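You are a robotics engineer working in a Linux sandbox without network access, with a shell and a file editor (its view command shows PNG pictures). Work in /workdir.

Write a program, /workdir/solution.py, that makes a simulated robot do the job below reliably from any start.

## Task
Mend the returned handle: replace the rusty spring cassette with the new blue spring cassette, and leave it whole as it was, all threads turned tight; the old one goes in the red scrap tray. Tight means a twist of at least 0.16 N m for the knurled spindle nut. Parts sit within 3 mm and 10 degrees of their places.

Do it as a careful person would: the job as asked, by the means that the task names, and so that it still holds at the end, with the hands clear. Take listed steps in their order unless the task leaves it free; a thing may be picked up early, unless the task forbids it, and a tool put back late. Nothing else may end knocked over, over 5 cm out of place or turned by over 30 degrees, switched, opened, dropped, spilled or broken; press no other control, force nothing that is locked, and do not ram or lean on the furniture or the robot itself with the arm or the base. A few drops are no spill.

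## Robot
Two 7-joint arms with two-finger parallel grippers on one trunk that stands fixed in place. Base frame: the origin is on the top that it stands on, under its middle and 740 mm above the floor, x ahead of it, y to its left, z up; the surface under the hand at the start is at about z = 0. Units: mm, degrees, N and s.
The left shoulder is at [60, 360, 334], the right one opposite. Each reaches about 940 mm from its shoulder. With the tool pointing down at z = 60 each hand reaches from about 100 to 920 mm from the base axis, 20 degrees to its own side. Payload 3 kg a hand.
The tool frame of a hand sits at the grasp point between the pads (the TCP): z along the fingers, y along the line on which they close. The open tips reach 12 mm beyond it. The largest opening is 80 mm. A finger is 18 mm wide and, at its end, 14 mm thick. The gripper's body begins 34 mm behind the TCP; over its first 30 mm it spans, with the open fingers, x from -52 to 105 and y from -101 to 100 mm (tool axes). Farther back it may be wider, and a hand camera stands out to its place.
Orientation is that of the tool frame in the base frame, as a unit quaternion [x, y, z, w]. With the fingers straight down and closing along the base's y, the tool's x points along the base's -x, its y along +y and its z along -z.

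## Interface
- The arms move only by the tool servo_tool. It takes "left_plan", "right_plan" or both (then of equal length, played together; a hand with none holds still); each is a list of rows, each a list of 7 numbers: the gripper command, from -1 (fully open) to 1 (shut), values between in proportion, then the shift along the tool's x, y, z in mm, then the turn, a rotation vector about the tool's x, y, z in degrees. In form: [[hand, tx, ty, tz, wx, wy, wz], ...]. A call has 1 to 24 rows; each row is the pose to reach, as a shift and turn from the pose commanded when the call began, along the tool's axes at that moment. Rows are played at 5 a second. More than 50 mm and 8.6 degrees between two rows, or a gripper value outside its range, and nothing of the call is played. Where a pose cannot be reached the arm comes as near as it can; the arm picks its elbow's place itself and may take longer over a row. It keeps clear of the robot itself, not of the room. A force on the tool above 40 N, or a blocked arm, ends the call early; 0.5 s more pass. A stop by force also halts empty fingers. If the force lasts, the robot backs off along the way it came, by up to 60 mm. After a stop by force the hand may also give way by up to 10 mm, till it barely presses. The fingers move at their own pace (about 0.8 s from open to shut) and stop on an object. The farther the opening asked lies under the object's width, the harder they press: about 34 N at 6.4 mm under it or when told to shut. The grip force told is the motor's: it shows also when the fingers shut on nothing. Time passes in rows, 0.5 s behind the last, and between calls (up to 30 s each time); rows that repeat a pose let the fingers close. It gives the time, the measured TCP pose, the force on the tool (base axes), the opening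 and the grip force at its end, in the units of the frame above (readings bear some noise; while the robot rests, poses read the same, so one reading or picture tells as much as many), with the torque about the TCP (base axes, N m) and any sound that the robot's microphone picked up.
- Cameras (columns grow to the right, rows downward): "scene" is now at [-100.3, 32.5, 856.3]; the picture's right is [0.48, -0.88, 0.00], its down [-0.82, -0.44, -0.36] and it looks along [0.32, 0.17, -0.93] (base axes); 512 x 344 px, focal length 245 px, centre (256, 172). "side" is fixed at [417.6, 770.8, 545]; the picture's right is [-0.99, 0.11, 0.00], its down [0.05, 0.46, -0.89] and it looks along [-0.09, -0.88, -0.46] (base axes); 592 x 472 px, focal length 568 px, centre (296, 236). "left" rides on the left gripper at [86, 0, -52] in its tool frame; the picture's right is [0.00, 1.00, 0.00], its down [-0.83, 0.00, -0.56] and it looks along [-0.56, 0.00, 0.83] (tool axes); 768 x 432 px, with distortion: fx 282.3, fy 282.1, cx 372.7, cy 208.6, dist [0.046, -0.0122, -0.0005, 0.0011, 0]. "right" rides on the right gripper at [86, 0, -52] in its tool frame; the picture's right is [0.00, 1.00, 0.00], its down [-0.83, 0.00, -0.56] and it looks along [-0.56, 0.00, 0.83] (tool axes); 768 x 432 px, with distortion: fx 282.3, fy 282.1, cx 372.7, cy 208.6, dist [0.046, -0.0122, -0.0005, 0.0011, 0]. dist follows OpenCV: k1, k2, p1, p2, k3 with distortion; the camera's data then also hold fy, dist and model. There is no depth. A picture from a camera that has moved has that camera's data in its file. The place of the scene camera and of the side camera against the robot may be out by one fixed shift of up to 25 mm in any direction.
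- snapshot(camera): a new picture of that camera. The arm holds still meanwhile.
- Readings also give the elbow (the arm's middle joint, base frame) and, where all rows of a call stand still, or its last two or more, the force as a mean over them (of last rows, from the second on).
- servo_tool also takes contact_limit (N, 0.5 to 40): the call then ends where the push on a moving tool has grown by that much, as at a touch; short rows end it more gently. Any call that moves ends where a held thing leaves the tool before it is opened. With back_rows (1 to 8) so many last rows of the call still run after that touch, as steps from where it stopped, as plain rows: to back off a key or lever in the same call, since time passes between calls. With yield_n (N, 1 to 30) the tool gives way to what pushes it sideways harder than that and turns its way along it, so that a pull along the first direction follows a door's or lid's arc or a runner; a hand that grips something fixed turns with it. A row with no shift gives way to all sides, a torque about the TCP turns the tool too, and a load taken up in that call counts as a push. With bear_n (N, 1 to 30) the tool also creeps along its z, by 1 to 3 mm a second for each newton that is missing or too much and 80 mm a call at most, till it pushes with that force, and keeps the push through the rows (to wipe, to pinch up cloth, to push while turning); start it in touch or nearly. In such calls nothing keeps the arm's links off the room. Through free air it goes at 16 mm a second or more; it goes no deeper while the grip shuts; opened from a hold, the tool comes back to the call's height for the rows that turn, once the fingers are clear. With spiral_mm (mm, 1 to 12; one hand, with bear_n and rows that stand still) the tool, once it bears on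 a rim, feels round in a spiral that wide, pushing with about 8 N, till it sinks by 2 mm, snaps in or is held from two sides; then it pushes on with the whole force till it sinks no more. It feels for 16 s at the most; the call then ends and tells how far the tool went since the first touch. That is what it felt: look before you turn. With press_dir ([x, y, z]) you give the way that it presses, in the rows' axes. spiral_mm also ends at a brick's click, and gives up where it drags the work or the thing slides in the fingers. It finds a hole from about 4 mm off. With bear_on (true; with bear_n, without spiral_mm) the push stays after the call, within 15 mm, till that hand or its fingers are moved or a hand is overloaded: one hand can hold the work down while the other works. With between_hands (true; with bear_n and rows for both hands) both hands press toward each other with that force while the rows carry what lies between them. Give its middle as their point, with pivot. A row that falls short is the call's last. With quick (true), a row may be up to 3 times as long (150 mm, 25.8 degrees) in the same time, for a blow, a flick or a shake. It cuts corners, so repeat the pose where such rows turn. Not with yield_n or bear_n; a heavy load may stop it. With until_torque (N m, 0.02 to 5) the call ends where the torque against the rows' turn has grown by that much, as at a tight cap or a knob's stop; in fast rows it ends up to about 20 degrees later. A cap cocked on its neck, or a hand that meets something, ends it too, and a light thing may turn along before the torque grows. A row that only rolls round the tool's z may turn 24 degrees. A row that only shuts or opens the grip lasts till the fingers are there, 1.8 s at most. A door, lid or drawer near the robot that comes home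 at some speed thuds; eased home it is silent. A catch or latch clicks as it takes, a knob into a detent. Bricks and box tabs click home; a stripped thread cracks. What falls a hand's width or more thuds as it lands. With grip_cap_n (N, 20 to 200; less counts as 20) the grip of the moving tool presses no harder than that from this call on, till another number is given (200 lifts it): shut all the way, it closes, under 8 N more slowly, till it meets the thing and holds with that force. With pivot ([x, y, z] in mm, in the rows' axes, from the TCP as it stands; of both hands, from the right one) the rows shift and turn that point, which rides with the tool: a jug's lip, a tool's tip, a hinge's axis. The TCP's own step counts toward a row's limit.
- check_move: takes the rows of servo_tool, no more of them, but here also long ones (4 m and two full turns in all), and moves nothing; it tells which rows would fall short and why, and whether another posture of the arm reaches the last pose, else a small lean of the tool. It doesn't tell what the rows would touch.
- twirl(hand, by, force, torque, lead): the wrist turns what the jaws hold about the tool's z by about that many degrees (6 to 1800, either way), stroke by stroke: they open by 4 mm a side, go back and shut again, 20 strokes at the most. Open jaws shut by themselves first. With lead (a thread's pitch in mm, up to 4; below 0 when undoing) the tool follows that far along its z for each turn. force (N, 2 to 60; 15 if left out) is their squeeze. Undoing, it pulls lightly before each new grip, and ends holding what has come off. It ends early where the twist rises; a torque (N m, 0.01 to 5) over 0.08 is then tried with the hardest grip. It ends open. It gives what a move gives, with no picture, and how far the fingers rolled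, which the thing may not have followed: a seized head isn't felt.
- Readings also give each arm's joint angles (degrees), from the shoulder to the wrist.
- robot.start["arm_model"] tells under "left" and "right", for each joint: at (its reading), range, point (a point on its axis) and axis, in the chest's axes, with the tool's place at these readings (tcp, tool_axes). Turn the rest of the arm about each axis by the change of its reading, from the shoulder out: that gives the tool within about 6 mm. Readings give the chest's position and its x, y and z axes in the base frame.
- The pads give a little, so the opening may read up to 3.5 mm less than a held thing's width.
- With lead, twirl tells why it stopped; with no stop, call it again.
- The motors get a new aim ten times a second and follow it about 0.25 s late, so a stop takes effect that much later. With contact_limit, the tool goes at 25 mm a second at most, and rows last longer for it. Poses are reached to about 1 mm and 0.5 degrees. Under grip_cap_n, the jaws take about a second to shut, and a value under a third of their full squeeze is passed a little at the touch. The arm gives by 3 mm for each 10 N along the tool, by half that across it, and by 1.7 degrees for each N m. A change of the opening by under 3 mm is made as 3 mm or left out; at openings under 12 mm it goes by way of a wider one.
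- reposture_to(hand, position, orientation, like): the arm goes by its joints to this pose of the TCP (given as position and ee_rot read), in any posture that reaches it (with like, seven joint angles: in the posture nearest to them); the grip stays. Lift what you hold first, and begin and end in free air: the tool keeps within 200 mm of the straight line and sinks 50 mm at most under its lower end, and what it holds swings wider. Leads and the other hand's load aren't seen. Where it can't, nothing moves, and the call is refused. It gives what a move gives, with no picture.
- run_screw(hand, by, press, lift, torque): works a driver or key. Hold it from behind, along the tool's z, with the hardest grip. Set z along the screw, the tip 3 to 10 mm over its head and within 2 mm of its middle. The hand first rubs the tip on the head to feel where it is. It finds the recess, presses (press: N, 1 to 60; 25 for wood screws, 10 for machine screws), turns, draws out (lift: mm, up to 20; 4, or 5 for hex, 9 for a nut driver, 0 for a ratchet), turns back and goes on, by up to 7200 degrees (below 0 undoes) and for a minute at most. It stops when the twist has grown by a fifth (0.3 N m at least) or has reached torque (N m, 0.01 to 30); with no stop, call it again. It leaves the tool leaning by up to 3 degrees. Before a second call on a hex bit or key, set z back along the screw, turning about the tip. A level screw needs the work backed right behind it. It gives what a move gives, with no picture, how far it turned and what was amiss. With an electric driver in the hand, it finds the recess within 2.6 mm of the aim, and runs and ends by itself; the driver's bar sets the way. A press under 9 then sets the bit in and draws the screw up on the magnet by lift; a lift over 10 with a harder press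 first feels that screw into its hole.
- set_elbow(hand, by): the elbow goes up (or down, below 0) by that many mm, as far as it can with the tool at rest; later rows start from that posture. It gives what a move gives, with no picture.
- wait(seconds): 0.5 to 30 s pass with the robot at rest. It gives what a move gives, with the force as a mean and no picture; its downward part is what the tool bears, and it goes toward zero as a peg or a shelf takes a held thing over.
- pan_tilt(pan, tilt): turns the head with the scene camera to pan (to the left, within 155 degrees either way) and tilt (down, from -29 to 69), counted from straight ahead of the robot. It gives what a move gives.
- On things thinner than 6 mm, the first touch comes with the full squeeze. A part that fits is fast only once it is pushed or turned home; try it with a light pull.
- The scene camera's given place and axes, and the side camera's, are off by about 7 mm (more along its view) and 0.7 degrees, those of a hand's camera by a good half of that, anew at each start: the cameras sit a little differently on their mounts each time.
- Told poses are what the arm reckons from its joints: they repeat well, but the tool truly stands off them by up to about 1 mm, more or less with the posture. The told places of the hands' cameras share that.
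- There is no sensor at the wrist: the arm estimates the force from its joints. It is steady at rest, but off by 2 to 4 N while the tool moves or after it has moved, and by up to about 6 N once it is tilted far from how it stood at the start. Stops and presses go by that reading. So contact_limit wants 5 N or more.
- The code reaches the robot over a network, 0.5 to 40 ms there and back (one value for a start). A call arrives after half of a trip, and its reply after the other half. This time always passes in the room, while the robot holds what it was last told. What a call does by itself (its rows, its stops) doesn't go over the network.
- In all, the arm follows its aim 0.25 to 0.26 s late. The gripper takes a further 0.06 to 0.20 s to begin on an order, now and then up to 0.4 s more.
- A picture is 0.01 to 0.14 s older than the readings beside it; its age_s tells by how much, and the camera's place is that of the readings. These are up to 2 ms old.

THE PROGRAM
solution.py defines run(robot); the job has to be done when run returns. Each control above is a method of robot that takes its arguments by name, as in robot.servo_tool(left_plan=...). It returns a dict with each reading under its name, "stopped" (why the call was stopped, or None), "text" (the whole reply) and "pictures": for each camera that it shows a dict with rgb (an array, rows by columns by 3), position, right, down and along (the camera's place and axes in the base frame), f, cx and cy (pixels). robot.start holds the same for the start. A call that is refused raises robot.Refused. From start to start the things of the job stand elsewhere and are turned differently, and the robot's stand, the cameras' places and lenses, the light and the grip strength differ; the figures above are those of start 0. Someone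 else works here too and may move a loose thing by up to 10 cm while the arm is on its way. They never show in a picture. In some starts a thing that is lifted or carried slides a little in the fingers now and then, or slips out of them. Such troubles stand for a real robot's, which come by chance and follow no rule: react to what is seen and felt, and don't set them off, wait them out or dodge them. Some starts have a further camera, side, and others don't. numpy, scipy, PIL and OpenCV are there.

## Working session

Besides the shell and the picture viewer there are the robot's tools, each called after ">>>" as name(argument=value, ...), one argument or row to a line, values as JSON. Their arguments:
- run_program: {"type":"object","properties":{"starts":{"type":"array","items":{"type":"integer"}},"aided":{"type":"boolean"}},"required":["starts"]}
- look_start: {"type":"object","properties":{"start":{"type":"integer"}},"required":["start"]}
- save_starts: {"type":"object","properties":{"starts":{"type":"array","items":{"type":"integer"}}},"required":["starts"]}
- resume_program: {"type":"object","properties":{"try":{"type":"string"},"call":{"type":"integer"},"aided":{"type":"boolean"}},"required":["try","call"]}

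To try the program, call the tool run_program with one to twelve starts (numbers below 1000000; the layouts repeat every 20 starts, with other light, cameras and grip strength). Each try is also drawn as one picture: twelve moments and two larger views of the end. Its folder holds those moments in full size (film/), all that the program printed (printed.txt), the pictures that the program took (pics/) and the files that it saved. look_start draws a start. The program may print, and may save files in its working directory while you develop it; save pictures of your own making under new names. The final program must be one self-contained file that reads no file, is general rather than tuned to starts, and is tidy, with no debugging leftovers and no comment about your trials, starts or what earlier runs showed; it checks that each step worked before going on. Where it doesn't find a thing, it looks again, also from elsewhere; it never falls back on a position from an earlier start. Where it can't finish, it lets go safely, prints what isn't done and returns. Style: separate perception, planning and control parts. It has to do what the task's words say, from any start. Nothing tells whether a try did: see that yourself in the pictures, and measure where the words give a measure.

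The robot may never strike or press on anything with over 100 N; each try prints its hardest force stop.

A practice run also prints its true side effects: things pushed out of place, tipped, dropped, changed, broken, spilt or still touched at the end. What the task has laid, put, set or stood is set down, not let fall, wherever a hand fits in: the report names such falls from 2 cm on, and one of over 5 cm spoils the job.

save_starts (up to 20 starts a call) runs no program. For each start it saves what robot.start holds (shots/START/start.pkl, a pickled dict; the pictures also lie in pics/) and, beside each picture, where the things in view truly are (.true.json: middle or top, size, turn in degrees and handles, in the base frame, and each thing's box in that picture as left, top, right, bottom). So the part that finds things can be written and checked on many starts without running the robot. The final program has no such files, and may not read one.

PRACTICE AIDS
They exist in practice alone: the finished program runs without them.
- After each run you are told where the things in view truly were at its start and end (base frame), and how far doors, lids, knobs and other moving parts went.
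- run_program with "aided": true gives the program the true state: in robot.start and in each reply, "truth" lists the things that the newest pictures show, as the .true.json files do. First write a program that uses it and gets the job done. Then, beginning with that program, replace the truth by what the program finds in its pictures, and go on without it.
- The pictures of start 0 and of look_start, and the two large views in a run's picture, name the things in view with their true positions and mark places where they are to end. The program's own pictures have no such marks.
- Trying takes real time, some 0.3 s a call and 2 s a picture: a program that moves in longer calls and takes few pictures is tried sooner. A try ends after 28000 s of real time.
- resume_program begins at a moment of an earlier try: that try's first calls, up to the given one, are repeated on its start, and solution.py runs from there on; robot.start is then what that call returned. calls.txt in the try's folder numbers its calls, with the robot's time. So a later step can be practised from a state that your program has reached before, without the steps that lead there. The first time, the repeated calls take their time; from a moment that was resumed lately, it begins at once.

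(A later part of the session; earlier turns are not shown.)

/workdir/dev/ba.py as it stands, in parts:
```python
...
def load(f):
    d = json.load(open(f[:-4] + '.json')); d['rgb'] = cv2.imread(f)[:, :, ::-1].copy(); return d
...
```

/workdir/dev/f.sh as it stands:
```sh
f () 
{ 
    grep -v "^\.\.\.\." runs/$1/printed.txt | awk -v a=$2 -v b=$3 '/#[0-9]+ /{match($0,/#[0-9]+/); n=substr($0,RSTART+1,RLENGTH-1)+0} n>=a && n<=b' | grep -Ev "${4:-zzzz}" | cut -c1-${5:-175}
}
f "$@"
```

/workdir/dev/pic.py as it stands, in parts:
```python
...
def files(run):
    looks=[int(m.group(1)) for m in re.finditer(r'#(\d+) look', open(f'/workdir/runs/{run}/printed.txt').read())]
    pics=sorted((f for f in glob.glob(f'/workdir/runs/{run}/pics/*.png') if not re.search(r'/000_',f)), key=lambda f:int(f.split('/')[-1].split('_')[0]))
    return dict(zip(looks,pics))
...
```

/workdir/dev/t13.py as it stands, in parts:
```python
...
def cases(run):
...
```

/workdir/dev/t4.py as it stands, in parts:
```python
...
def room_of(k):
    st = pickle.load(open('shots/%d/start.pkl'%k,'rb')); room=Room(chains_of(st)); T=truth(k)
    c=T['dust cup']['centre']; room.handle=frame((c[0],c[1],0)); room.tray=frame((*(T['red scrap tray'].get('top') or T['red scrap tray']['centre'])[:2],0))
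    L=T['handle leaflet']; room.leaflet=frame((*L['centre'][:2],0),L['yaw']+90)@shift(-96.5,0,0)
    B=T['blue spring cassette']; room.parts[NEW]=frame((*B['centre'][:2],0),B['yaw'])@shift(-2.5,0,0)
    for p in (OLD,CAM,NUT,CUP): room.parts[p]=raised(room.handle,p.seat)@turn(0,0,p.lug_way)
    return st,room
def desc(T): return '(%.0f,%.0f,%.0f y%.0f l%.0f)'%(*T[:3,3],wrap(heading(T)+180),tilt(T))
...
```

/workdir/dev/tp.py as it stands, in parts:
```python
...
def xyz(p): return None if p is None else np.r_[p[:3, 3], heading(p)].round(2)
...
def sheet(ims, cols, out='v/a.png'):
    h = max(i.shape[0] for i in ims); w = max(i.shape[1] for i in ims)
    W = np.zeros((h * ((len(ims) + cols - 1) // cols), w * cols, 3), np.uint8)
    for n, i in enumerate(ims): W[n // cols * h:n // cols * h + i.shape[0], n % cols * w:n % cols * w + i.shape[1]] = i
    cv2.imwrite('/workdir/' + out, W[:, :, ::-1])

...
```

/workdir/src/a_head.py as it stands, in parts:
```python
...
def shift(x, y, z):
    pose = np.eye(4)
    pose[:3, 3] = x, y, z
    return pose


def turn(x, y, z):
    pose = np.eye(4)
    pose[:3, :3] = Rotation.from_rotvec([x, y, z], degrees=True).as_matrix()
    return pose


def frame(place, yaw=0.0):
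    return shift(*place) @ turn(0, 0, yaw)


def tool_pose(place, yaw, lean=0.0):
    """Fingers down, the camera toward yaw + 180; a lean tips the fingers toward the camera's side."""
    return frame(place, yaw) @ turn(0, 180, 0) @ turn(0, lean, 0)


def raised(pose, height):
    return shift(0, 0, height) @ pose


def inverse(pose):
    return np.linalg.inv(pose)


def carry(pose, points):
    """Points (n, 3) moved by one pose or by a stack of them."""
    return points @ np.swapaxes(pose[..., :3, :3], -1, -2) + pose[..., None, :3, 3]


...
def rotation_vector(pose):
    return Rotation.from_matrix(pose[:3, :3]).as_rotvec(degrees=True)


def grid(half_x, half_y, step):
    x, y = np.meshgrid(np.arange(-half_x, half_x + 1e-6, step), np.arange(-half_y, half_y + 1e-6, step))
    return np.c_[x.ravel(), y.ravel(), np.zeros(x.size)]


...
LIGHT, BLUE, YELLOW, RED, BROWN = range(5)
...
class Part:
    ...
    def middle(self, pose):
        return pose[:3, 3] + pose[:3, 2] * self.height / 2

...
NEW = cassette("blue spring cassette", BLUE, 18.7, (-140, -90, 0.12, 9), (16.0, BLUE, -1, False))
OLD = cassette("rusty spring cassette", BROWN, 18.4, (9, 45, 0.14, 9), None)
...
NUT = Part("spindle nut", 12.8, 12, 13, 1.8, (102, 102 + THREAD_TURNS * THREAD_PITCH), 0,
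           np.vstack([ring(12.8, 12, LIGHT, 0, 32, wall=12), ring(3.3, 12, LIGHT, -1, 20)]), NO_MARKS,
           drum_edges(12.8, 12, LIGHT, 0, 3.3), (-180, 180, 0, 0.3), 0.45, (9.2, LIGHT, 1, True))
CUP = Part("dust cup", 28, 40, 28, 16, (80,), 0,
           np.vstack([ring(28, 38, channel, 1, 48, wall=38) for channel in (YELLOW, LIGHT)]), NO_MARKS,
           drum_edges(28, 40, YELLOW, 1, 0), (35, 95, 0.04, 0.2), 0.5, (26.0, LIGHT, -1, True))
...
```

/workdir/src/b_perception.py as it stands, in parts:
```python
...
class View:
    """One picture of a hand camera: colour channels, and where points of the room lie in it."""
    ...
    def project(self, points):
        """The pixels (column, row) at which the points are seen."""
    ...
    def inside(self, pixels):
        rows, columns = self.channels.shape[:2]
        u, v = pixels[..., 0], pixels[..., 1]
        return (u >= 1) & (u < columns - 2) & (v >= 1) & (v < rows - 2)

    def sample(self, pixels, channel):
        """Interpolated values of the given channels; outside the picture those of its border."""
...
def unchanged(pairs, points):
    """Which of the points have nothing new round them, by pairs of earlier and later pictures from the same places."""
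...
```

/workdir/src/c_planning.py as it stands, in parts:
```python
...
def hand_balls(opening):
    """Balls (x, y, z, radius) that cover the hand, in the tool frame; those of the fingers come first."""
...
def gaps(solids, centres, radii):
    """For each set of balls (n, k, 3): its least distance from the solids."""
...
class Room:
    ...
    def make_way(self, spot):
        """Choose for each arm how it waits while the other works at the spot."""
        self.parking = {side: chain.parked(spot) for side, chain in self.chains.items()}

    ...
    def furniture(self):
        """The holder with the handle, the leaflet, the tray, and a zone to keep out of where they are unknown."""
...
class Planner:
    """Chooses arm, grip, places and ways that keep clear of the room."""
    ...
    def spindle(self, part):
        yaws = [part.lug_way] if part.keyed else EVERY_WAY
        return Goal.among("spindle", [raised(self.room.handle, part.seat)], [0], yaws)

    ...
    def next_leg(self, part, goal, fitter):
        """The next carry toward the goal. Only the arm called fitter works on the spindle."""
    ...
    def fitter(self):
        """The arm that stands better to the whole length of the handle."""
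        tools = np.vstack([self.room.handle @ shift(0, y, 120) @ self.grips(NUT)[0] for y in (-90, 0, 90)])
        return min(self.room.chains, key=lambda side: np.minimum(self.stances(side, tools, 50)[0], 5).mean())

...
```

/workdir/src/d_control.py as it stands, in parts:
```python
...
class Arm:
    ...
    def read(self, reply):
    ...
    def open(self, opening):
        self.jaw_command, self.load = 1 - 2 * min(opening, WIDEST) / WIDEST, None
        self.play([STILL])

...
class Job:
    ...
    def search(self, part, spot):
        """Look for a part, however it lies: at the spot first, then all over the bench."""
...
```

```bash
cd /workdir && dev/f.sh 040_start3 156 175 look 220; echo; dev/f.sh 040_start13 143 162 look 220;  echo; dev/f.sh 040_start4 208 219 look 260; dev/f.sh 040_start4 232 262 look 200 | sed 's/stops so far: 1, the hardest at 40 N//'; grep -E "Stopped|INSPECT|fallen" runs/040_start4/printed.txt | tail -22 | cut -c1-200
```

```text
   #156 610s l twirl by=720 force=15 lead=1 (299.4 -69.8 118.6 y-55.9 t0.0) q[31,14,28,139,-14,29,15] f[1,-1,1] op39.6/0 fingers rolled: 25.0 | strokes: 4 | stopped: it turns too hard, or the strokes slip, at about 0.52 
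   #157 611s l servo1  (299.4 -69.8 118.5 y-55.9 t0.0) f[1,-1,1] op35.6/0  
   #158 613s l servo4  (299.5 -70.1 116.1 y-86.0 t0.2) f[2,0,1] op35.6/0  
   #159 614s l servo3 grip_c=40 (299.9 -70.0 116.1 y-85.4 t0.1) f[3,0,2] op24.4/44  
   #160 615s l servo6 until_=0.25 (299.9 -70.2 116.0 y-85.9 t0.2) f[1,-2,2] op24.4/45 T-0.13 row2 the torque grew by the amount asked 
   #161 616s l servo1  (299.9 -70.2 116.0 y-85.9 t0.2) f[1,-1,2] op35.6/0  
   #162 616s l servo1  (299.9 -70.2 116.0 y-85.9 t0.2) f[1,-1,2] op35.6/0  
   #163 618s l servo3 grip_c=40 (299.9 -70.2 116.0 y-85.8 t0.1) f[2,-1,2] op24.4/44  
   #164 619s l servo6 until_=0.25 (299.9 -70.3 116.0 y-86.6 t0.0) f[2,-2,1] op24.4/44 row2 the torque grew by the amount asked 
   #165 620s l servo3  (300.1 -69.8 115.8 y-110.4 t0.1) f[3,-1,2] op24.4/44  
   #166 621s l servo1  (300.0 -69.8 115.7 y-110.4 t0.1) f[2,-1,2] op45.6/0  
   #167 622s l servo4  (299.3 -69.5 190.9 y-110.4 t0.0) f[1,-1,1] op45.6/0 T-0.19  
  spindle spindle n (299.7 -70.0 102.0 y-0.3 t0.0) dz 0.0 share 0.92 TRUE [300.0, -70.0, 108.0] y-158.0 t0
Done: fit the nut and turn it tight
  leg dust cup ('left', '(300.2 -320.6 28.0 y30.0 t0.0)', 'aside 0', 'direct', 'cost 0.0') 0.1s
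   #169 624s r repos  (407.9 -785.5 404.7 y-50.7 t9.9) q[9,-10,-59,115,0,65,0] f[0,2,-1] op80.0/0 T0.13  dq 1
   #170 627s l repos  (316.7 -211.2 176.9 y-37.9 t7.6) q[43,25,23,111,-3,45,28] f[0,-1,2] op45.6/0  dq 1
   #171 629s l repos  (300.0 -320.9 103.4 y30.1 t0.3) q[70,46,1,83,0,51,101] f[3,1,1] op45.6/0  dq 1
  find dust cup 12 (300.6 -319.9 0.0 y30.0 t0.0) share 0.80 TRUE [300.0, -320.0, 20.0] y-60.0 t0
   #173 630s l servo1  (300.6 -320.9 103.3 y30.0 t0.1) f[4,0,1] op75.6/0  
   #174 631s l servo2  (300.6 -320.1 67.7 y30.0 t0.2) f[3,-1,3] op75.6/0  
   #175 634s l servo9 contac=10 (300.4 -319.6 28.2 y30.0 t0.1) f[1,-1,2] op75.6/0 T0.13  

   #143 635s l twirl by=720 force=15 lead=1 (299.6 -119.1 116.6 y90.0 t0.5) q[2,36,60,127,-49,43,-174] f[1,1,1] op39.3/0 fingers rolled: 720.0 | strokes: 7 
   #144 636s l servo1  (299.5 -119.1 117.1 y90.0 t0.5) f[1,1,1] op35.3/0  
   #145 641s l servo20  (300.4 -119.3 116.1 y-110.9 t0.3) f[-1,0,1] op35.3/0  
   #146 642s l servo3 grip_c=40 (300.6 -119.6 116.2 y-111.3 t0.2) f[1,-1,2] op24.8/35  
   #147 643s l servo6 until_=0.25 (300.7 -119.8 116.0 y-112.2 t0.2) f[0,0,1] op24.8/35 row2 the torque grew by the amount asked 
   #148 644s l servo1  (300.7 -119.7 115.9 y-112.2 t0.2) f[-1,2,0] op35.6/0  
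   #149 645s l servo1  (300.4 -119.2 115.4 y-111.1 t0.2) f[-1,0,0] op35.6/0  
   #150 646s l servo3 grip_c=40 (300.7 -119.3 115.5 y-111.0 t0.2) f[2,-1,0] op24.8/35  
   #151 647s l servo6 until_=0.25 (300.6 -119.6 115.5 y-111.6 t0.1) f[1,-1,0] op24.8/35 row2 the torque grew by the amount asked 
   #152 648s l servo3  (300.9 -119.4 115.6 y-135.1 t0.2) f[0,0,4] op24.8/35  
   #153 649s l servo1  (300.9 -119.4 115.5 y-135.6 t0.3) f[0,0,2] op45.5/0  
   #154 650s l servo4  (300.5 -119.7 190.8 y-135.6 t0.2) f[1,2,1] op45.5/0 T-0.14  
  spindle spindle n (300.6 -119.8 102.0 y0.1 t0.0) dz 0.0 share 0.90 TRUE [300.0, -120.0, 108.0] y0.0 t0
Done: fit the nut and turn it tight
  leg dust cup ('left', '(419.8 39.5 28.0 y-135.0 t0.0)', 'aside 0', 'direct', 'cost 0.0') 0.1s
   #156 652s l repos  (362.4 -48.7 135.8 y-135.7 t1.6) q[29,14,24,135,-8,34,-77] f[-1,0,2] op45.5/0 T-0.16  dq 1
   #157 653s l repos  (419.9 39.4 102.6 y-134.9 t0.1) q[37,14,4,141,-2,26,-92] f[-1,0,1] op45.5/0 T-0.13  dq 4
  find dust cup 12 (419.4 39.3 0.0 y30.0 t0.0) share 0.65 TRUE [419.0, 40.0, 20.0] y-60.0 t0
   #159 654s l servo1  (419.7 39.3 102.6 y-134.9 t0.2) f[-1,0,1] op75.6/0 T-0.14  
   #160 656s l servo2  (419.2 39.0 67.5 y-135.0 t0.2) f[0,1,2] op75.6/0  
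   #161 658s l servo9 contac=10 (419.4 38.6 28.3 y-134.9 t0.1) f[0,2,4] op75.6/0  
   #162 659s l servo3 grip_c=40 (419.3 38.7 28.1 y-134.9 t0.1) f[0,2,3] op55.4/35  

   #208 533s l servo3 bear_n=8 (300.3 -19.6 106.7 y-90.2 t0.2) f[0,3,7] op25.6/42 stops so far: 1, the hardest at 40 N 
   #209 534s l servo1  (300.2 -19.5 106.5 y-90.2 t0.2) f[1,1,1] op46.6/0 stops so far: 1, the hardest at 40 N 
   #210 535s l servo3  (300.6 -19.1 178.6 y-90.2 t0.2) f[0,0,0] op46.6/0 stops so far: 1, the hardest at 40 N 
   #211 536s l servo1  (299.8 -20.3 181.9 y-90.2 t0.2) f[2,1,0] op46.6/0 stops so far: 1, the hardest at 40 N 
  spindle stop cam (300.1 -19.7 93.0 y90.2 t0.0) dz 0.0 share 0.68 TRUE [300.0, -16.0, 98.0] y-89.0 t0
Done: fit the stop cam
  leg spindle n ('left', '(300.2 35.9 93.8 y-89.9 t0.0)', 'aside 0', 'direct', 'cost 0.0') 0.1s
   #213 538s l servo3  (300.1 35.3 168.9 y-89.9 t0.3) f[1,1,0] op46.6/0 stops so far: 1, the hardest at 40 N 
  find spindle n 12 (300.1 35.7 80.0 y-119.9 t0.0) share 0.85 TRUE [300.0, 35.0, 86.0] y-177.0 t0
  NUT OFFSET -2.3 (300.1 -19.7 0.0 y0.1 t0.0)
   #215 538s l servo1  (299.9 35.0 168.7 y-89.9 t0.2) f[1,1,0] op46.6/0 stops so far: 1, the hardest at 40 N 
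   #216 539s l servo2  (299.3 32.9 133.5 y-89.9 t0.2) f[2,1,0] op46.6/0 T0.13 stops so far: 1, the hardest at 40 N 
   #217 542s l servo9 contac=10 (299.7 32.9 93.6 y-89.9 t0.2) f[1,1,0] op46.6/0 stops so far: 1, the hardest at 40 N 
   #218 543s l servo3 grip_c=40 (299.7 32.8 93.6 y-89.9 t0.2) f[1,1,0] op25.1/42 stops so far: 1, the hardest at 40 N 
   #219 545s l servo8  (299.7 33.2 126.8 y-89.9 t0.2) f[1,2,-1] op0.0/33 stops so far: 1, the hardest at 40 N | row6 the held thing left the tool 
The spindle nut: it has slipped out of the fingers. Trying again.
   #232 563s l repos  (316.2 14.4 181.3 y-164.9 t0.2) q[58,-5,-4,150,0,35,-111] f[0,1,1] op45.6/0  dq 5
   #234 565s l repos  (310.3 3.4 183.7 y150.1 t0.4) q[76,-5,-22,149,-2,35,-153] f[1,1,0] op45.6/0  dq 4
   #235 566s l repos  (303.3 -6.6 181.4 y104.7 t0.3) q[100,-5,-44,148,-6,35,-195] f[1,0,1] op45.6/0  dq 3
  UNCHANGED 0.73 foot 0.66 plate 0.39 [([300.0, -16.0, 98.0], '23/1,11/1,12/11,21/5,14/2', False), ([298.0, 34.0, 86.0], '20/9,20/9,19/7,30/17,12/14', False)]
  fallen spindle n 5 0.66 (298 36 86) t0 b0 | 0.37 (245 34 17) t7 b61 | 0.36 (245 36 16) t8 b36 TRUE [298.0, 34.0, 86.0] y-173.0 t0
   #237 594s l repos  (266.7 11.5 181.7 y148.6 t14.8) q[88,-8,-26,152,-29,40,-125] f[2,1,0] op45.6/0  dq 0
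   #238 597s l repos  (258.0 24.6 195.2 y-164.8 t33.8) q[77,-12,-8,156,-53,46,-54] f[1,1,0] op45.6/0  dq 2
   #240 598s l repos  (273.3 44.8 194.0 y-110.7 t18.2) q[68,-12,-7,155,-28,45,-30] f[2,0,-1] op45.6/0  dq 3
   #241 600s l repos  (290.9 49.7 201.4 y-59.5 t4.9) q[53,-13,1,154,0,44,-6] f[1,1,0] op45.6/0  dq 1
   #243 603s l repos  (287.7 24.7 201.8 y45.0 t5.1) q[50,-12,5,154,10,37,92] f[0,1,0] op45.6/0  dq 3
  find spindle n 12 (298.4 35.8 80.0 y0.0 t0.0) share 0.87 TRUE [298.0, 34.0, 86.0] y-173.0 t0
  find spindle n 12 (298.4 35.3 80.0 y0.0 t0.0) share 0.77 TRUE [298.0, 34.0, 86.0] y-173.0 t0
  find spindle n 12 (298.2 35.4 80.0 y0.0 t0.0) share 0.81 TRUE [298.0, 34.0, 86.0] y-173.0 t0
  leg spindle n ('left', '(298.4 35.8 93.8 y-90.0 t0.0)', 'aside 0', 'direct', 'cost 0.0') 0.1s
   #245 607s l repos  (298.9 35.9 169.0 y-89.9 t0.2) q[54,-7,-1,155,0,32,-36] f[0,1,0] op45.6/0 T-0.16  dq 1
  find spindle n 12 (298.0 35.1 80.0 y0.0 t0.0) share 0.87 TRUE [298.0, 34.0, 86.0] y-173.0 t0
   #247 608s l servo1  (298.9 35.9 169.1 y-89.8 t0.2) f[0,2,0] op45.6/0 T-0.17  
   #248 609s l servo2  (298.5 35.2 133.8 y-89.8 t0.3) f[0,0,0] op45.6/0  
   #249 611s l servo9 contac=10 (298.8 35.4 94.3 y-89.8 t0.2) f[1,1,1] op45.6/0  
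   #250 613s l servo3 grip_c=40 (298.8 35.4 94.2 y-89.8 t0.2) f[2,2,0] op24.6/42  
   #251 615s l servo8  (298.3 35.6 139.2 y-89.8 t0.2) f[1,1,0] op0.0/30  | row8 the held thing left the tool 
The spindle nut: it has slipped out of the fingers. Trying again.
   #252 616s l servo1  (298.4 35.5 139.1 y-89.8 t0.2) f[1,1,0] op45.9/0  
   #253 617s l servo4  (299.1 36.0 214.4 y-89.8 t0.2) f[1,2,0] op45.9/0  
   #254 619s l repos  (268.8 5.3 278.9 y-135.4 t34.2) q[74,-11,-2,139,-32,72,-47] f[2,-1,1] op45.9/0  dq 3
   #256 621s l repos  (318.1 69.1 280.0 y-119.7 t10.1) q[53,-22,-1,149,-12,57,-61] f[2,-1,0] op45.9/0  dq 1
  spindle spindle n (300.1 -19.7 102.0 y0.1 t0.0) dz 0.0 share 0.31 TRUE [430.0, -272.0, 13.0] y-90.0 t90
  spindle spindle n (300.1 -19.7 102.0 y0.1 t0.0) dz 0.0 share 0.11 TRUE [430.0, -272.0, 13.0] y-90.0 t90
   #258 622s l repos  (269.0 -7.1 192.0 y-150.1 t30.0) q[73,-4,-4,147,-40,50,-51] f[2,0,2] op45.9/0 T0.15  dq 3
   #260 627s l repos  (287.0 -2.5 181.6 y44.8 t0.2) q[58,-5,0,150,0,35,103] f[0,1,0] op45.9/0  dq 0
   #262 630s l repos  (289.9 25.0 181.3 y-60.0 t0.2) q[57,-9,-2,154,0,34,-4] f[1,1,0] op45.9/0  dq 2
  fallen rusty spr 1  TRUE [336.0, 191.0, 33.0] y-15.0 t0
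  fallen rusty spr 1  
  fallen rusty spr 1  
  fallen rusty spr 1  
  fallen spindle n 5 0.66 (298 36 86) t0 b0 | 0.37 (245 34 17) t7 b61 | 0.36 (245 36 16) t8 b36 TRUE [298.0, 34.0, 86.0] y-173.0 t0
  fallen spindle n 5 0.28 (246 44 21) t90 b90 | 0.27 (321 10 95) t38 b94 | 0.26 (323 -84 94) t28 b115 
  fallen spindle n 2 0.54 (283 -29 122) t22 b115 | 0.51 (342 -173 12) t33 b102 | 0.48 (247 -64 17) t15 b46 
  INSPECT spindle n 3 0.32 (284 -23 99) t0 b0 | 0.32 (284 -23 99) t0 b0 TRUE [430.0, -272.0, 13.0] y-90.0 t90
  INSPECT spindle n 3 0.29 (338 -163 21) t18 b67 | 0.21 (325 -163 21) t90 b2 TRUE [430.0, -272.0, 13.0] y-90.0 t90
  INSPECT spindle n 3 0.20 (264 -79 21) t90 b89 | 0.20 (246 -73 14) t0 b0 TRUE [430.0, -272.0, 13.0] y-90.0 t90
  fallen spindle n 1 0.77 (329 267 18) t32 b-96 | 0.68 (319 12 86) t0 b0 | 0.68 (294 -19 116) t33 b60 TRUE [430.0, -272.0, 13.0] y-90.0 t90
  INSPECT spindle n 3 0.29 (329 277 10) t0 b0 | 0.27 (329 270 17) t90 b90 TRUE [430.0, -272.0, 13.0] y-90.0 t90
  INSPECT spindle n 3 0.30 (310 -4 99) t0 b0 | 0.30 (310 -4 99) t0 b0 TRUE [430.0, -272.0, 13.0] y-90.0 t90
  INSPECT spindle n 3 0.41 (299 -23 124) t6 b48 | 0.39 (299 -23 124) t6 b48 TRUE [430.0, -272.0, 13.0] y-90.0 t90
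  fallen spindle n 1 0.60 (240 -111 14) t31 b-4 | 0.59 (344 -126 15) t6 b115 | 0.52 (243 -44 13) t25 b-22 TRUE [430.0, -272.0, 13.0] y-90.0 t90
  INSPECT spindle n 3 0.35 (245 -118 21) t90 b89 | 0.35 (245 -118 21) t90 b89 TRUE [430.0, -272.0, 13.0] y-90.0 t90
  INSPECT spindle n 3 0.40 (323 -127 90) t22 b-21 | 0.39 (323 -127 90) t19 b-19 TRUE [430.0, -272.0, 13.0] y-90.0 t90
  INSPECT spindle n 3 0.31 (254 -30 14) t0 b0 | 0.26 (249 -65 21) t90 b90 TRUE [430.0, -272.0, 13.0] y-90.0 t90
  fallen spindle n 1 0.65 (320 64 94) t49 b-157 | 0.64 (274 6 94) t43 b159 | 0.61 (307 -26 124) t51 b-178 TRUE [430.0, -272.0, 13.0] y-90.0 t90
  INSPECT spindle n 3 0.34 (326 56 100) t31 b158 | 0.23 (339 71 14) t0 b0 TRUE [430.0, -272.0, 13.0] y-90.0 t90
  INSPECT spindle n 3 0.45 (253 23 21) t90 b91 | 0.44 (253 20 21) t90 b91 TRUE [430.0, -272.0, 13.0] y-90.0 t90
Stopped: no arm can carry the spindle nut to its place. Not done: fit the nut and turn it tight; press on the dust cup.
```

```bash
cd /workdir && for r in 031 032 034 035 036 037 038 039 040; do for d in runs/${r}_*; do n=$(grep -c "slipped out" $d/printed.txt); [ $n -gt 0 ] && echo -n "$(basename $d | sed 's/start//'): $(grep "slipped out" $d/printed.txt | awk '{printf "%s ", substr($2,1,4)}') done $(grep -c ^Done $d/printed.txt) | "; done; echo " [$(ls -d runs/${r}_* | wc -l)]"; done; grep -h "INSPECT spindle" runs/03[3-9]*/printed.txt runs/04*/printed.txt | python3 -c "
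import sys,re,numpy as np
T=[];F=[]
for l in sys.stdin:
    m=re.search(r'n \d (\S+) \((\S+) (\S+) (\S+)\) t(\d+)',l); t=re.search(r'TRUE \[(\S+), (\S+), (\S+)\] y\S+ t(\S+)',l)
    if not m: continue
    p=np.array(m.groups(),float)
    (T if t and np.linalg.norm(np.array(t.groups()[:3],float)-p[1:4])<8 else F).append((p[0],int(p[4])))
print('true',sorted(T)); print('false',sorted(F)[-12:],len(F))"
```

```text
031_10: it  done 0 | 031_8: it  done 0 |  [10]
032_6: spin  done 0 |  [2]
034_24: stop stop  done 9 | 034_27: stop  done 9 | 034_28: rust rust dust dust  done 9 | 034_39: stop blue  done 9 |  [10]
035_40: dust  done 9 | 035_55: blue spin  done 9 |  [12]
036_75: blue  done 9 |  [12]
037_82: dust  done 9 | 037_83: dust  done 9 | 037_85: stop dust  done 9 |  [12]
038_80: dust rust spin spin  done 9 |  [3]
039_100: rust rust  done 5 | 039_112: dust  done 9 | 039_93: blue  done 7 |  [12]
040_4: rust spin spin  done 7 |  [4]
true [(np.float64(0.41), 90), (np.float64(0.51), 90), (np.float64(0.55), 90), (np.float64(0.6), 0), (np.float64(0.63), 0), (np.float64(0.66), 0), (np.float64(0.66), 0), (np.float64(0.66), 26), (np.float64(0.68), 0), (np.float64(0.71), 0), (np.float64(0.71), 0), (np.float64(0.74), 0), (np.float64(0.74), 0), (np.float64(0.75), 0), (np.float64(0.76), 0), (np.float64(0.79), 0), (np.float64(0.79), 0), (np.float64(0.79), 0)]
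false [(np.float64(0.35), 90), (np.float64(0.36), 0), (np.float64(0.37), 25), (np.float64(0.39), 56), (np.float64(0.4), 22), (np.float64(0.41), 6), (np.float64(0.41), 90), (np.float64(0.43), 90), (np.float64(0.44), 11), (np.float64(0.44), 90), (np.float64(0.45), 90), (np.float64(0.53), 13)] 33
```

```bash
cd /workdir && cat dev/crop.py; python3 dev/t38.py | tail -12; grep -n "look" runs/040_start4/printed.txt | tail -50 | awk '{print $2}' | tr '\n' ' '
```

```text
# crop.py cols k half run:call:x,y,z ... -> v/a.png
import sys; sys.path.insert(0,'/workdir/dev')
exec(open('/workdir/dev/tp.py').read()); from pic import files
cols,k,half=int(sys.argv[1]),float(sys.argv[2]),int(sys.argv[3]); ims=[]
for a in sys.argv[4:]:
    run,calls,p=a.split(':'); p=np.array([float(x) for x in p.split(',')])
    for c in calls.split(','):
        d=load(files(run)[int(c)]); v=View(d,np.zeros(6)); u=np.clip(v.project(p[None])[0],0,[767,431]).astype(int)
        im=cv2.copyMakeBorder(d['rgb'],200,200,200,200,0)[u[1]+200-half:u[1]+200+half,u[0]+200-half:u[0]+200+half]
        im=cv2.resize(im,None,fx=k,fy=k,interpolation=cv2.INTER_CUBIC); cv2.putText(im,'%s:%s d%.0f'%(run[4:],c,np.linalg.norm(v.place-p)),(3,12),0,.4,(255,255,0),1); ims.append(im)
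sheet(ims,cols)
('left', '(-61,-115,19 y-143 l40)', np.float64(0.0), np.float64(12.562255971078038))
left [ 486.03 -141.91    0.     -6.  ]
left 0 [inf inf inf inf inf inf inf inf inf inf]
left 90 [inf inf inf inf inf inf inf inf inf inf]
left 180 [inf inf inf inf inf inf inf inf inf inf]
left 270 [inf inf inf inf inf inf inf inf inf inf]
False
right 0 [inf inf inf inf inf inf inf inf inf inf]
right 90 [inf inf inf inf inf inf inf inf inf inf]
right 180 [inf inf inf inf inf inf inf inf inf inf]
right 270 [inf inf inf inf inf inf inf inf inf inf]
False
#231 #233 #236 #239 #242 #244 #246 #255 #257 #259 #261 #263 #265 #268 #271 #274 #276 #278 #282 #284 #288 #290 #292 #294 #301 #303 #305 #307 #309 #311 #314 #316 #318 #320 #332 #335 #337 #341 #346 #348 #353 #357 #359 #362 #364 #366 #368 #370 #372 #374 
```

```bash
cd /workdir && python3 dev/crop.py 6 3 40 040_start4:368,370,372,374:253,23,21 040_start4:255,257,282,284,301,335,357,366:430,-272,13; grep -h "INSPECT spindle n 3 0.53\|INSPECT spindle n 3 0.41\|INSPECT spindle n 3 0.5[15]" runs/0*/printed.txt | cut -c1-150;  grep -l "INSPECT spindle n 3 0.53" runs/0*/printed.txt
```

```text
  INSPECT spindle n 3 0.41 (240 -19 22) t78 b-179 | 0.38 (239 -19 21) t84 b0 TRUE [305.0, 20.0, 93.0] y164.0 t90
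  INSPECT spindle n 3 0.41 (315 14 147) t68 b36 | 0.39 (324 21 129) t82 b78 TRUE [305.0, 20.0, 93.0] y164.0 t90
  INSPECT spindle n 3 0.51 (280 -220 13) t90 b-5 | 0.39 (272 -214 10) t19 b-40 TRUE [279.0, -220.0, 13.0] y86.0 t90
  INSPECT spindle n 3 0.41 (451 133 13) t90 b118 | 0.41 (451 133 13) t90 b117 TRUE [455.0, 131.0, 13.0] y25.0 t90
  INSPECT spindle n 3 0.41 (197 87 21) t90 b-88 | 0.40 (197 88 21) t90 b-91 TRUE [455.0, 131.0, 13.0] y25.0 t90
  INSPECT spindle n 3 0.53 (455 -588 11) t13 b157 | 0.52 (457 -588 10) t13 b158 
  INSPECT spindle n 3 0.55 (462 -269 13) t90 b78 | 0.38 (466 -264 14) t46 b85 TRUE [461.0, -268.0, 13.0] y167.0 t90
  INSPECT spindle n 3 0.41 (299 -23 124) t6 b48 | 0.39 (299 -23 124) t6 b48 TRUE [430.0, -272.0, 13.0] y-90.0 t90
runs/033_start14/printed.txt
```

View /workdir/v/a.png

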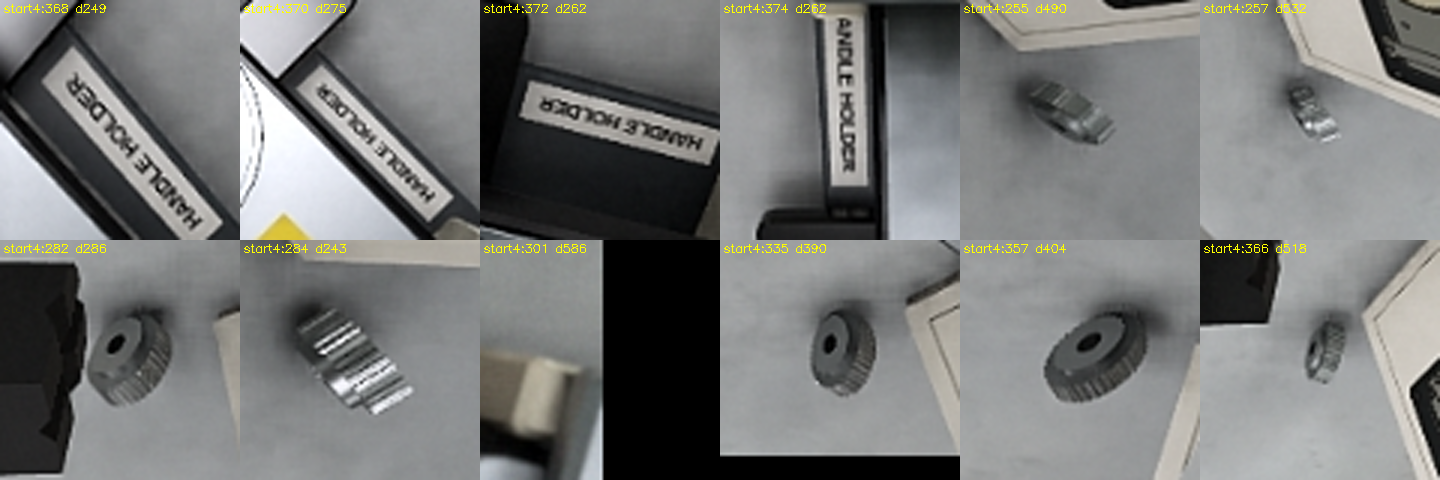

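```bash
cd /workdir && cat > dev/t41.py <<'EOF'
import sys; sys.path.insert(0,'/workdir/dev')
exec(open('/workdir/dev/t4.py').read().split("if __name__")[0]); from pic import files
run='040_start4'; F=files(run); C=pickle.load(open(f'runs/{run}/cases.pkl','rb'))
print(sorted(F)[:12])
c=[c for c in C if 'nut' in c['part'] and len(c['views'])==5][-1]; me=c['views'][0][1]
after=[View(load(F[n]),me) for n,_ in c['views']]; print([n for n,_ in c['views']])
allv={n:View(load(F[n]),me) for n in sorted(F)[:12]}
pairs=[(min(allv.values(),key=lambda v:np.abs(v.told-a.told).sum()),a) for a in after]
for b,a in pairs: print((inverse(b.told)@a.told)[:3,3],rotation_vector(inverse(b.told)@a.told))
for p in ([253,23,18],[253,10,18],[253,35,18],[245,-118,18],[329,277,10],[338,-163,18],[430,-272,10]):
    p=np.array(p,float); o,n=(np.array([v.sample(v.project(p+grid(8,8,4)),LIGHT) for v in vs]) for vs in zip(*pairs))
    print(p,[bool(a.inside(a.project(p))) for a in after],(100*(n-o).std(1)).round(),(100*o.std(1)).round(),unchanged(pairs,p[None]))
sheet([cv2.resize(np.clip(v.rgb*170,0,255).astype(np.uint8),None,fx=.45,fy=.45) for vs in zip(*pairs) for v in vs],5)
EOF
python3 dev/t41.py
```

```text
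[7, 9, 15, 17, 19, 21, 24, 27, 39, 41, 56, 58]
[259, 261, 263, 265, 268]
[ 0.59  0.61 -0.46] [-0.04 -0.19  0.34]
[-0.14 -0.47 -0.32] [ 0.12 -0.18  0.02]
[-0.03 -0.02  0.83] [-0.18 -0.14  0.11]
[0.18 0.38 0.26] [ 0.08 -0.22  0.29]
[ 0.36  0.28 -0.05] [0.01 0.17 0.06]
[253.  23.  18.] [True, True, True, True, True] [ 6.  2.  2.  2. 10.] [32. 25. 20.  8.  1.] [ True]
[253.  10.  18.] [True, True, True, True, True] [ 5.  2.  2.  3. 11.] [31. 24. 21. 12.  3.] [ True]
[253.  35.  18.] [True, True, True, True, True] [4. 2. 2. 3. 9.] [30. 26. 21. 10.  1.] [ True]
[ 245. -118.   18.] [True, False, True, True, True] [23.  4.  2.  2. 10.] [24.  4. 14.  2. 26.] [False]
[329. 277.  10.] [True, True, False, False, True] [18. 16.  1. 12. 17.] [20.  1.  1. 26. 18.] [False]
[ 338. -163.   18.] [True, True, True, True, False] [1. 4. 2. 1. 0.] [ 2.  9.  2. 10.  0.] [ True]
[ 430. -272.   10.] [True, False, True, False, False] [11.  1. 12. 15.  6.] [ 1.  1.  1.  1. 27.] [False]
```

View /workdir/v/a.png

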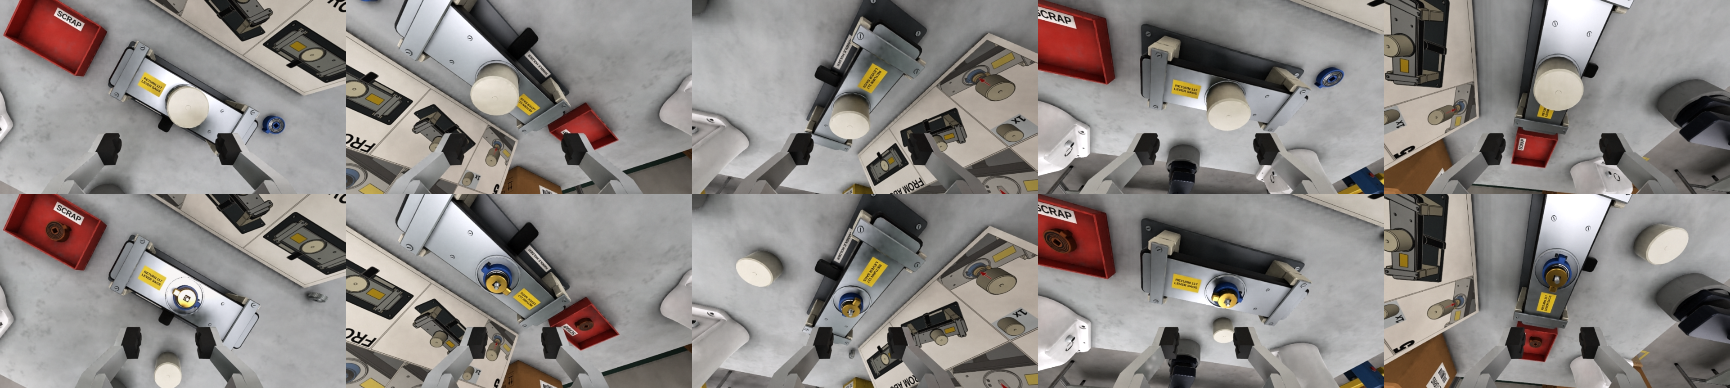

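```bash
cd /workdir && cat > dev/t42.py <<'EOF'
import sys; sys.path.insert(0,'/workdir/dev')
exec(open('/workdir/dev/t4.py').read().split("if __name__")[0])
for k,xy,b in ((13,(462,-269),78),(4,(430,-272),0),(4,(430,-272),60),(14,(455,131),118)):
    st,room=room_of(k); P=Planner(room); fit=P.fitter(); print('==',k,fit,xyz(room.leaflet),xyz(room.handle),'rel leaflet',carry(inverse(room.leaflet),np.array([[*xy,0.]])))
    room.parts.pop(CUP); room.parts[CUP]=frame((140,-80,0)); room.parts[OLD]=raised(room.tray,4); room.parts[NEW]=raised(room.handle,80)
    room.parts[NUT]=pose=frame((*xy,12.8),b)@turn(0,90,0)@shift(0,0,-6); room.fallen.add(NUT); room.make_way(room.parts[NUT][:3,3])
    leg=P.next_leg(NUT,P.spindle(NUT),fit); print(leg and (leg.side,desc(leg.tool(pose)),leg.cost))
    if leg: continue
    solids=room.furniture()
    for yaw in range(0,360,90):
        for lean in (-30,0,30,60):
            tool=tool_pose(NUT.middle(pose)+[0,0,6.4*(yaw%180==90)],b+yaw,lean)@shift(0,0,-6); hb=hand_balls(20 if yaw%180==90 else 34)
            g=[min(gaps([s],carry(tool@shift(0,0,-d),hb[:,:3])[None],hb[:,3])[0] for d in (0,25,50,75)) for s in solids]
            print(yaw,lean,[(i,round(x)) for i,x in enumerate(g) if x<4])
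EOF
python3 dev/t42.py; python3 - <<'EOF'
import json,glob
for k in range(20):
    T={}
    for f in glob.glob('/workdir/shots/%d/pics/*.true.json'%k):
        for t in json.load(open(f))['things']: T[t['name']]=t
    L=T['handle leaflet']; c=T['dust cup']['centre']; print(k,c[:2],L['centre'],L['yaw'],L.get('size'),'front-handle %.0f'%(L['centre'][0]-96.5-c[0]), [(n,t['centre']) for n,t in T.items() if n in('returns carton','test bin')])
EOF
```

```text
== 13 left [ 486.03 -141.91    0.     -6.  ] [ 300. -120.    0.    0.] rel leaflet [[ -10.61 -128.9     0.  ]]
None
0 -30 [(6, -34), (8, -24), (9, -32)]
0 0 [(6, -40), (8, -23), (9, -17)]
0 30 [(6, -51), (8, -24), (9, -32)]
0 60 [(6, -68), (8, -24), (9, -46)]
90 -30 [(6, -84), (8, -35), (9, -47)]
90 0 [(6, -42), (8, -28), (9, -14)]
90 30 [(6, -2), (8, -1)]
90 60 [(0, -38), (3, -35)]
180 -30 [(6, -51), (8, -24), (9, -32)]
180 0 [(6, -40), (8, -23), (9, -17)]
180 30 [(6, -34), (8, -24), (9, -32)]
180 60 [(6, -29), (8, -22), (9, -37)]
270 -30 [(0, -15), (2, -2), (3, -21), (8, 4)]
270 0 [(8, -12), (9, -4)]
270 30 [(6, -47), (8, -35), (9, -23)]
270 60 [(6, -98), (7, -76), (8, -24), (9, -40)]
== 4 left [440.51 -35.32   0.    -1.  ] [300. -20.   0.   0.] rel leaflet [[  -6.38 -236.83    0.  ]]
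None
0 -30 [(8, -1)]
0 0 [(8, -3), (9, 3)]
0 30 [(6, -28), (8, -28), (9, -11)]
0 60 [(6, -92), (7, -49), (8, -24), (9, -46)]
90 -30 [(6, -7)]
90 0 [(6, -7), (8, -11), (9, -9)]
90 30 [(6, -7), (8, -23), (9, -26)]
90 60 [(0, -22), (3, -8), (6, -7), (8, -24), (9, -50)]
180 -30 [(6, -67), (8, -28), (9, -11)]
180 0 [(6, -12), (8, -3), (9, -1)]
180 30 [(8, -1)]
180 60 [(8, 0)]
270 -30 [(6, -7), (8, -23), (9, -26)]
270 0 [(6, -7), (8, -11), (9, -9)]
270 30 [(6, -7)]
270 60 [(6, -7)]
== 4 left [440.51 -35.32   0.    -1.  ] [300. -20.   0.   0.] rel leaflet [[  -6.38 -236.83    0.  ]]
('right', '(428,-275,17 y-120 l40)', np.float64(4.993042522240687))
== 14 right [456.63 -41.95   0.    -3.  ] [250.  30.   0.   0.] rel leaflet [[-10.68 172.63   0.  ]]
None
0 -30 [(6, -81), (8, -23), (9, -32)]
0 0 [(6, -79), (8, -24), (9, -17)]
0 30 [(6, -65), (8, -15), (9, -10)]
0 60 [(6, -53), (8, -15)]
90 -30 [(6, -91), (7, 1), (8, -26), (9, -26)]
90 0 [(6, -77), (8, -23), (9, -14)]
90 30 [(6, -41), (8, -2), (9, 4)]
90 60 [(1, -22), (3, -9), (5, -13), (6, 0), (8, -1)]
180 -30 [(6, -65), (8, -15), (9, -10)]
180 0 [(6, -79), (8, -24), (9, -17)]
180 30 [(6, -81), (8, -23), (9, -32)]
180 60 [(6, -92), (8, -54), (9, -46)]
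270 -30 [(6, -23), (8, -2), (9, 4)]
270 0 [(6, -50), (8, -23), (9, -11)]
270 30 [(6, -74), (7, 1), (8, -26), (9, -26)]
270 60 [(6, -98), (7, -94), (8, -20), (9, -50)]
0 [200.0, -70.0] [484.0, -49.0, 133.0] -87.0 [420.0, 193.0, 265.0] front-handle 188 [('returns carton', [520.0, 360.0, 65.0]), ('test bin', [520.0, -550.0, 38.0])]
1 [300.0, -20.0] [539.0, 37.0, 133.0] -80.0 [420.0, 193.0, 265.0] front-handle 142 [('returns carton', [620.0, 410.0, 65.0]), ('test bin', [620.0, -500.0, 38.0])]
2 [250.0, -20.0] [440.0, -103.0, 133.0] -100.0 [420.0, 193.0, 265.0] front-handle 94 [('returns carton', [570.0, 410.0, 65.0]), ('test bin', [570.0, -500.0, 38.0])]
3 [300.0, -70.0] [487.0, -124.0, 133.0] -93.0 [420.0, 193.0, 265.0] front-handle 90 [('returns carton', [620.0, 360.0, 65.0]), ('test bin', [620.0, -550.0, 38.0])]
4 [300.0, -20.0] [537.0, -37.0, 133.0] -91.0 [420.0, 193.0, 265.0] front-handle 140 [('returns carton', [620.0, 410.0, 65.0]), ('test bin', [620.0, -500.0, 38.0])]
5 [250.0, 80.0] [460.0, 124.0, 133.0] -90.0 [420.0, 193.0, 265.0] front-handle 114 [('returns carton', [570.0, 510.0, 65.0])]
6 [300.0, -20.0] [503.0, 8.0, 133.0] -81.0 [420.0, 193.0, 265.0] front-handle 106 [('returns carton', [620.0, 410.0, 65.0])]
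7 [300.0, -20.0] [520.0, 1.0, 133.0] -94.0 [420.0, 193.0, 265.0] front-handle 124 [('returns carton', [620.0, 410.0, 65.0])]
8 [250.0, -70.0] [561.0, -152.0, 133.0] -89.0 [420.0, 193.0, 265.0] front-handle 214 [('test bin', [570.0, -550.0, 38.0]), ('returns carton', [570.0, 360.0, 65.0])]
9 [300.0, -20.0] [568.0, -97.0, 133.0] -101.0 [420.0, 193.0, 265.0] front-handle 172 [('test bin', [620.0, -500.0, 38.0]), ('returns carton', [620.0, 410.0, 65.0])]
10 [200.0, -20.0] [511.0, -78.0, 133.0] -90.0 [420.0, 193.0, 265.0] front-handle 214 [('returns carton', [520.0, 410.0, 65.0]), ('test bin', [520.0, -500.0, 38.0])]
11 [300.0, -20.0] [554.0, 25.0, 133.0] -101.0 [420.0, 193.0, 265.0] front-handle 158 [('returns carton', [620.0, 410.0, 65.0])]
12 [300.0, -20.0] [576.0, -1.0, 133.0] -80.0 [420.0, 193.0, 265.0] front-handle 180 [('returns carton', [620.0, 410.0, 65.0]), ('test bin', [620.0, -500.0, 38.0])]
13 [300.0, -120.0] [582.0, -152.0, 133.0] -96.0 [420.0, 193.0, 265.0] front-handle 186 [('returns carton', [620.0, 310.0, 65.0])]
14 [250.0, 30.0] [553.0, -47.0, 133.0] -93.0 [420.0, 193.0, 265.0] front-handle 206 [('returns carton', [570.0, 460.0, 65.0])]
15 [250.0, 30.0] [457.0, -33.0, 133.0] -101.0 [420.0, 193.0, 265.0] front-handle 110 [('returns carton', [570.0, 460.0, 65.0])]
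16 [300.0, 80.0] [494.0, 98.0, 133.0] -82.0 [420.0, 193.0, 265.0] front-handle 98 [('returns carton', [620.0, 510.0, 65.0]), ('test bin', [620.0, -400.0, 38.0])]
17 [250.0, -20.0] [499.0, -11.0, 133.0] -90.0 [420.0, 193.0, 265.0] front-handle 152 [('returns carton', [570.0, 410.0, 65.0])]
18 [250.0, -170.0] [531.0, -184.0, 133.0] -96.0 [420.0, 193.0, 265.0] front-handle 184 [('returns carton', [570.0, 260.0, 65.0]), ('test bin', [570.0, -650.0, 38.0])]
19 [300.0, 30.0] [501.0, -48.0, 133.0] -103.0 [420.0, 193.0, 265.0] front-handle 104 [('returns carton', [620.0, 460.0, 65.0]), ('test bin', [620.0, -450.0, 38.0])]
```

```bash
cd /workdir && python3 - <<'EOF'
import json,glob
seen={}
for k in range(20):
    T=[]
    for f in glob.glob('/workdir/shots/%d/pics/*.true.json'%k): T+=json.load(open(f))['things']
    c=[t for t in T if t['name']=='dust cup'][0]['centre']
    for t in T:
        if t['name'] in('dust cup','blue spring cassette','handle leaflet') or 'centre' not in t: continue
        seen.setdefault((t['name'],t['centre'][0]-c[0],t['centre'][1]-c[1],t['centre'][2],tuple(t.get('size',())),t['yaw'] if 'yaw' in t else None),set()).add(k)
for k,v in seen.items(): print(k,len(v))
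EOF
cat > dev/t43.py <<'EOF'
# coverage: a part on its rim against the leaflet
import sys; sys.path.insert(0,'/workdir/dev')
exec(open('/workdir/dev/t4.py').read().split("if __name__")[0])
tot=[]; t0=time.time()
for k in map(int,sys.argv[1:]):
    st,room=room_of(k); P=Planner(room); fit=P.fitter(); room.parts.pop(CUP); room.parts[OLD]=raised(room.tray,4); room.parts[NEW]=raised(room.handle,80); row=''
    for y in (-180,-90,0,90,180):
        for dev in (-30,0,30):
            p=room.leaflet@shift(-10.5,y,12.8); room.parts[NUT]=p@turn(0,0,90+dev)@turn(0,90,0)@shift(0,0,-6); room.fallen.add(NUT); room.make_way(p[:3,3])
            leg=P.next_leg(NUT,P.spindle(NUT),fit); tot.append(leg is not None); row+='#' if leg else '.'
        row+=' '
    print(k,row,'gap %.0f dy %.0f'%tuple((room.leaflet-room.handle)[:2,3]),flush=True)
print(np.mean(tot),(time.time()-t0)/len(tot))
EOF
python3 dev/t43.py 0 1 2 4 6 8 10 & python3 dev/t43.py 11 12 13 14 16 17 18; wait
```

```text
('foam block', 570.0, 360.0, 130.0, (), None) 16
('returns carton', 320.0, 430.0, 65.0, (260.0, 160.0, 130.0), -88.0) 20
('foam block', 670.0, 360.0, 130.0, (), None) 6
('test bin', 320.0, -480.0, 38.0, (110.0, 170.0, 75.0), -93.0) 12
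('open lock box', 700.0, 40.0, 155.0, (420.0, 240.0, 90.0), 90.0) 5
('foam block', 770.0, 360.0, 130.0, (), None) 1
('red scrap tray', -10.0, 280.0, 13.0, (150.0, 110.0, 26.0), -90.0) 10
0 .#. ... .#. ... .#.  gap 188 dy 16
11 ... ... ... .#. .#.  gap 159 dy 63
1 .#. ... ... ... ...  gap 144 dy 40
12 ... ... .#. ... .#.  gap 181 dy 2
2 .#. ... ... ... ...  gap 95 dy -66
13 .#. ... .#. ... .#.  gap 186 dy -22
4 .#. ... ... ... .#.  gap 141 dy -15
14 .#. .#. ... ... ...  gap 207 dy -72
6 .#. ... ... ... ...  gap 108 dy 13
16 ... ... ... ... ...  gap 98 dy 5
8 ... ... ... ... ...  gap 215 dy -84
17 .#. ... ... ... ...  gap 152 dy 9
10 ... ... ... ... ...  gap 214 dy -58
0.0761904761904762 3.621804207847232
18 .#. ... .#. ... .#.  gap 185 dy -4
0.12380952380952381 3.71048039935884
```

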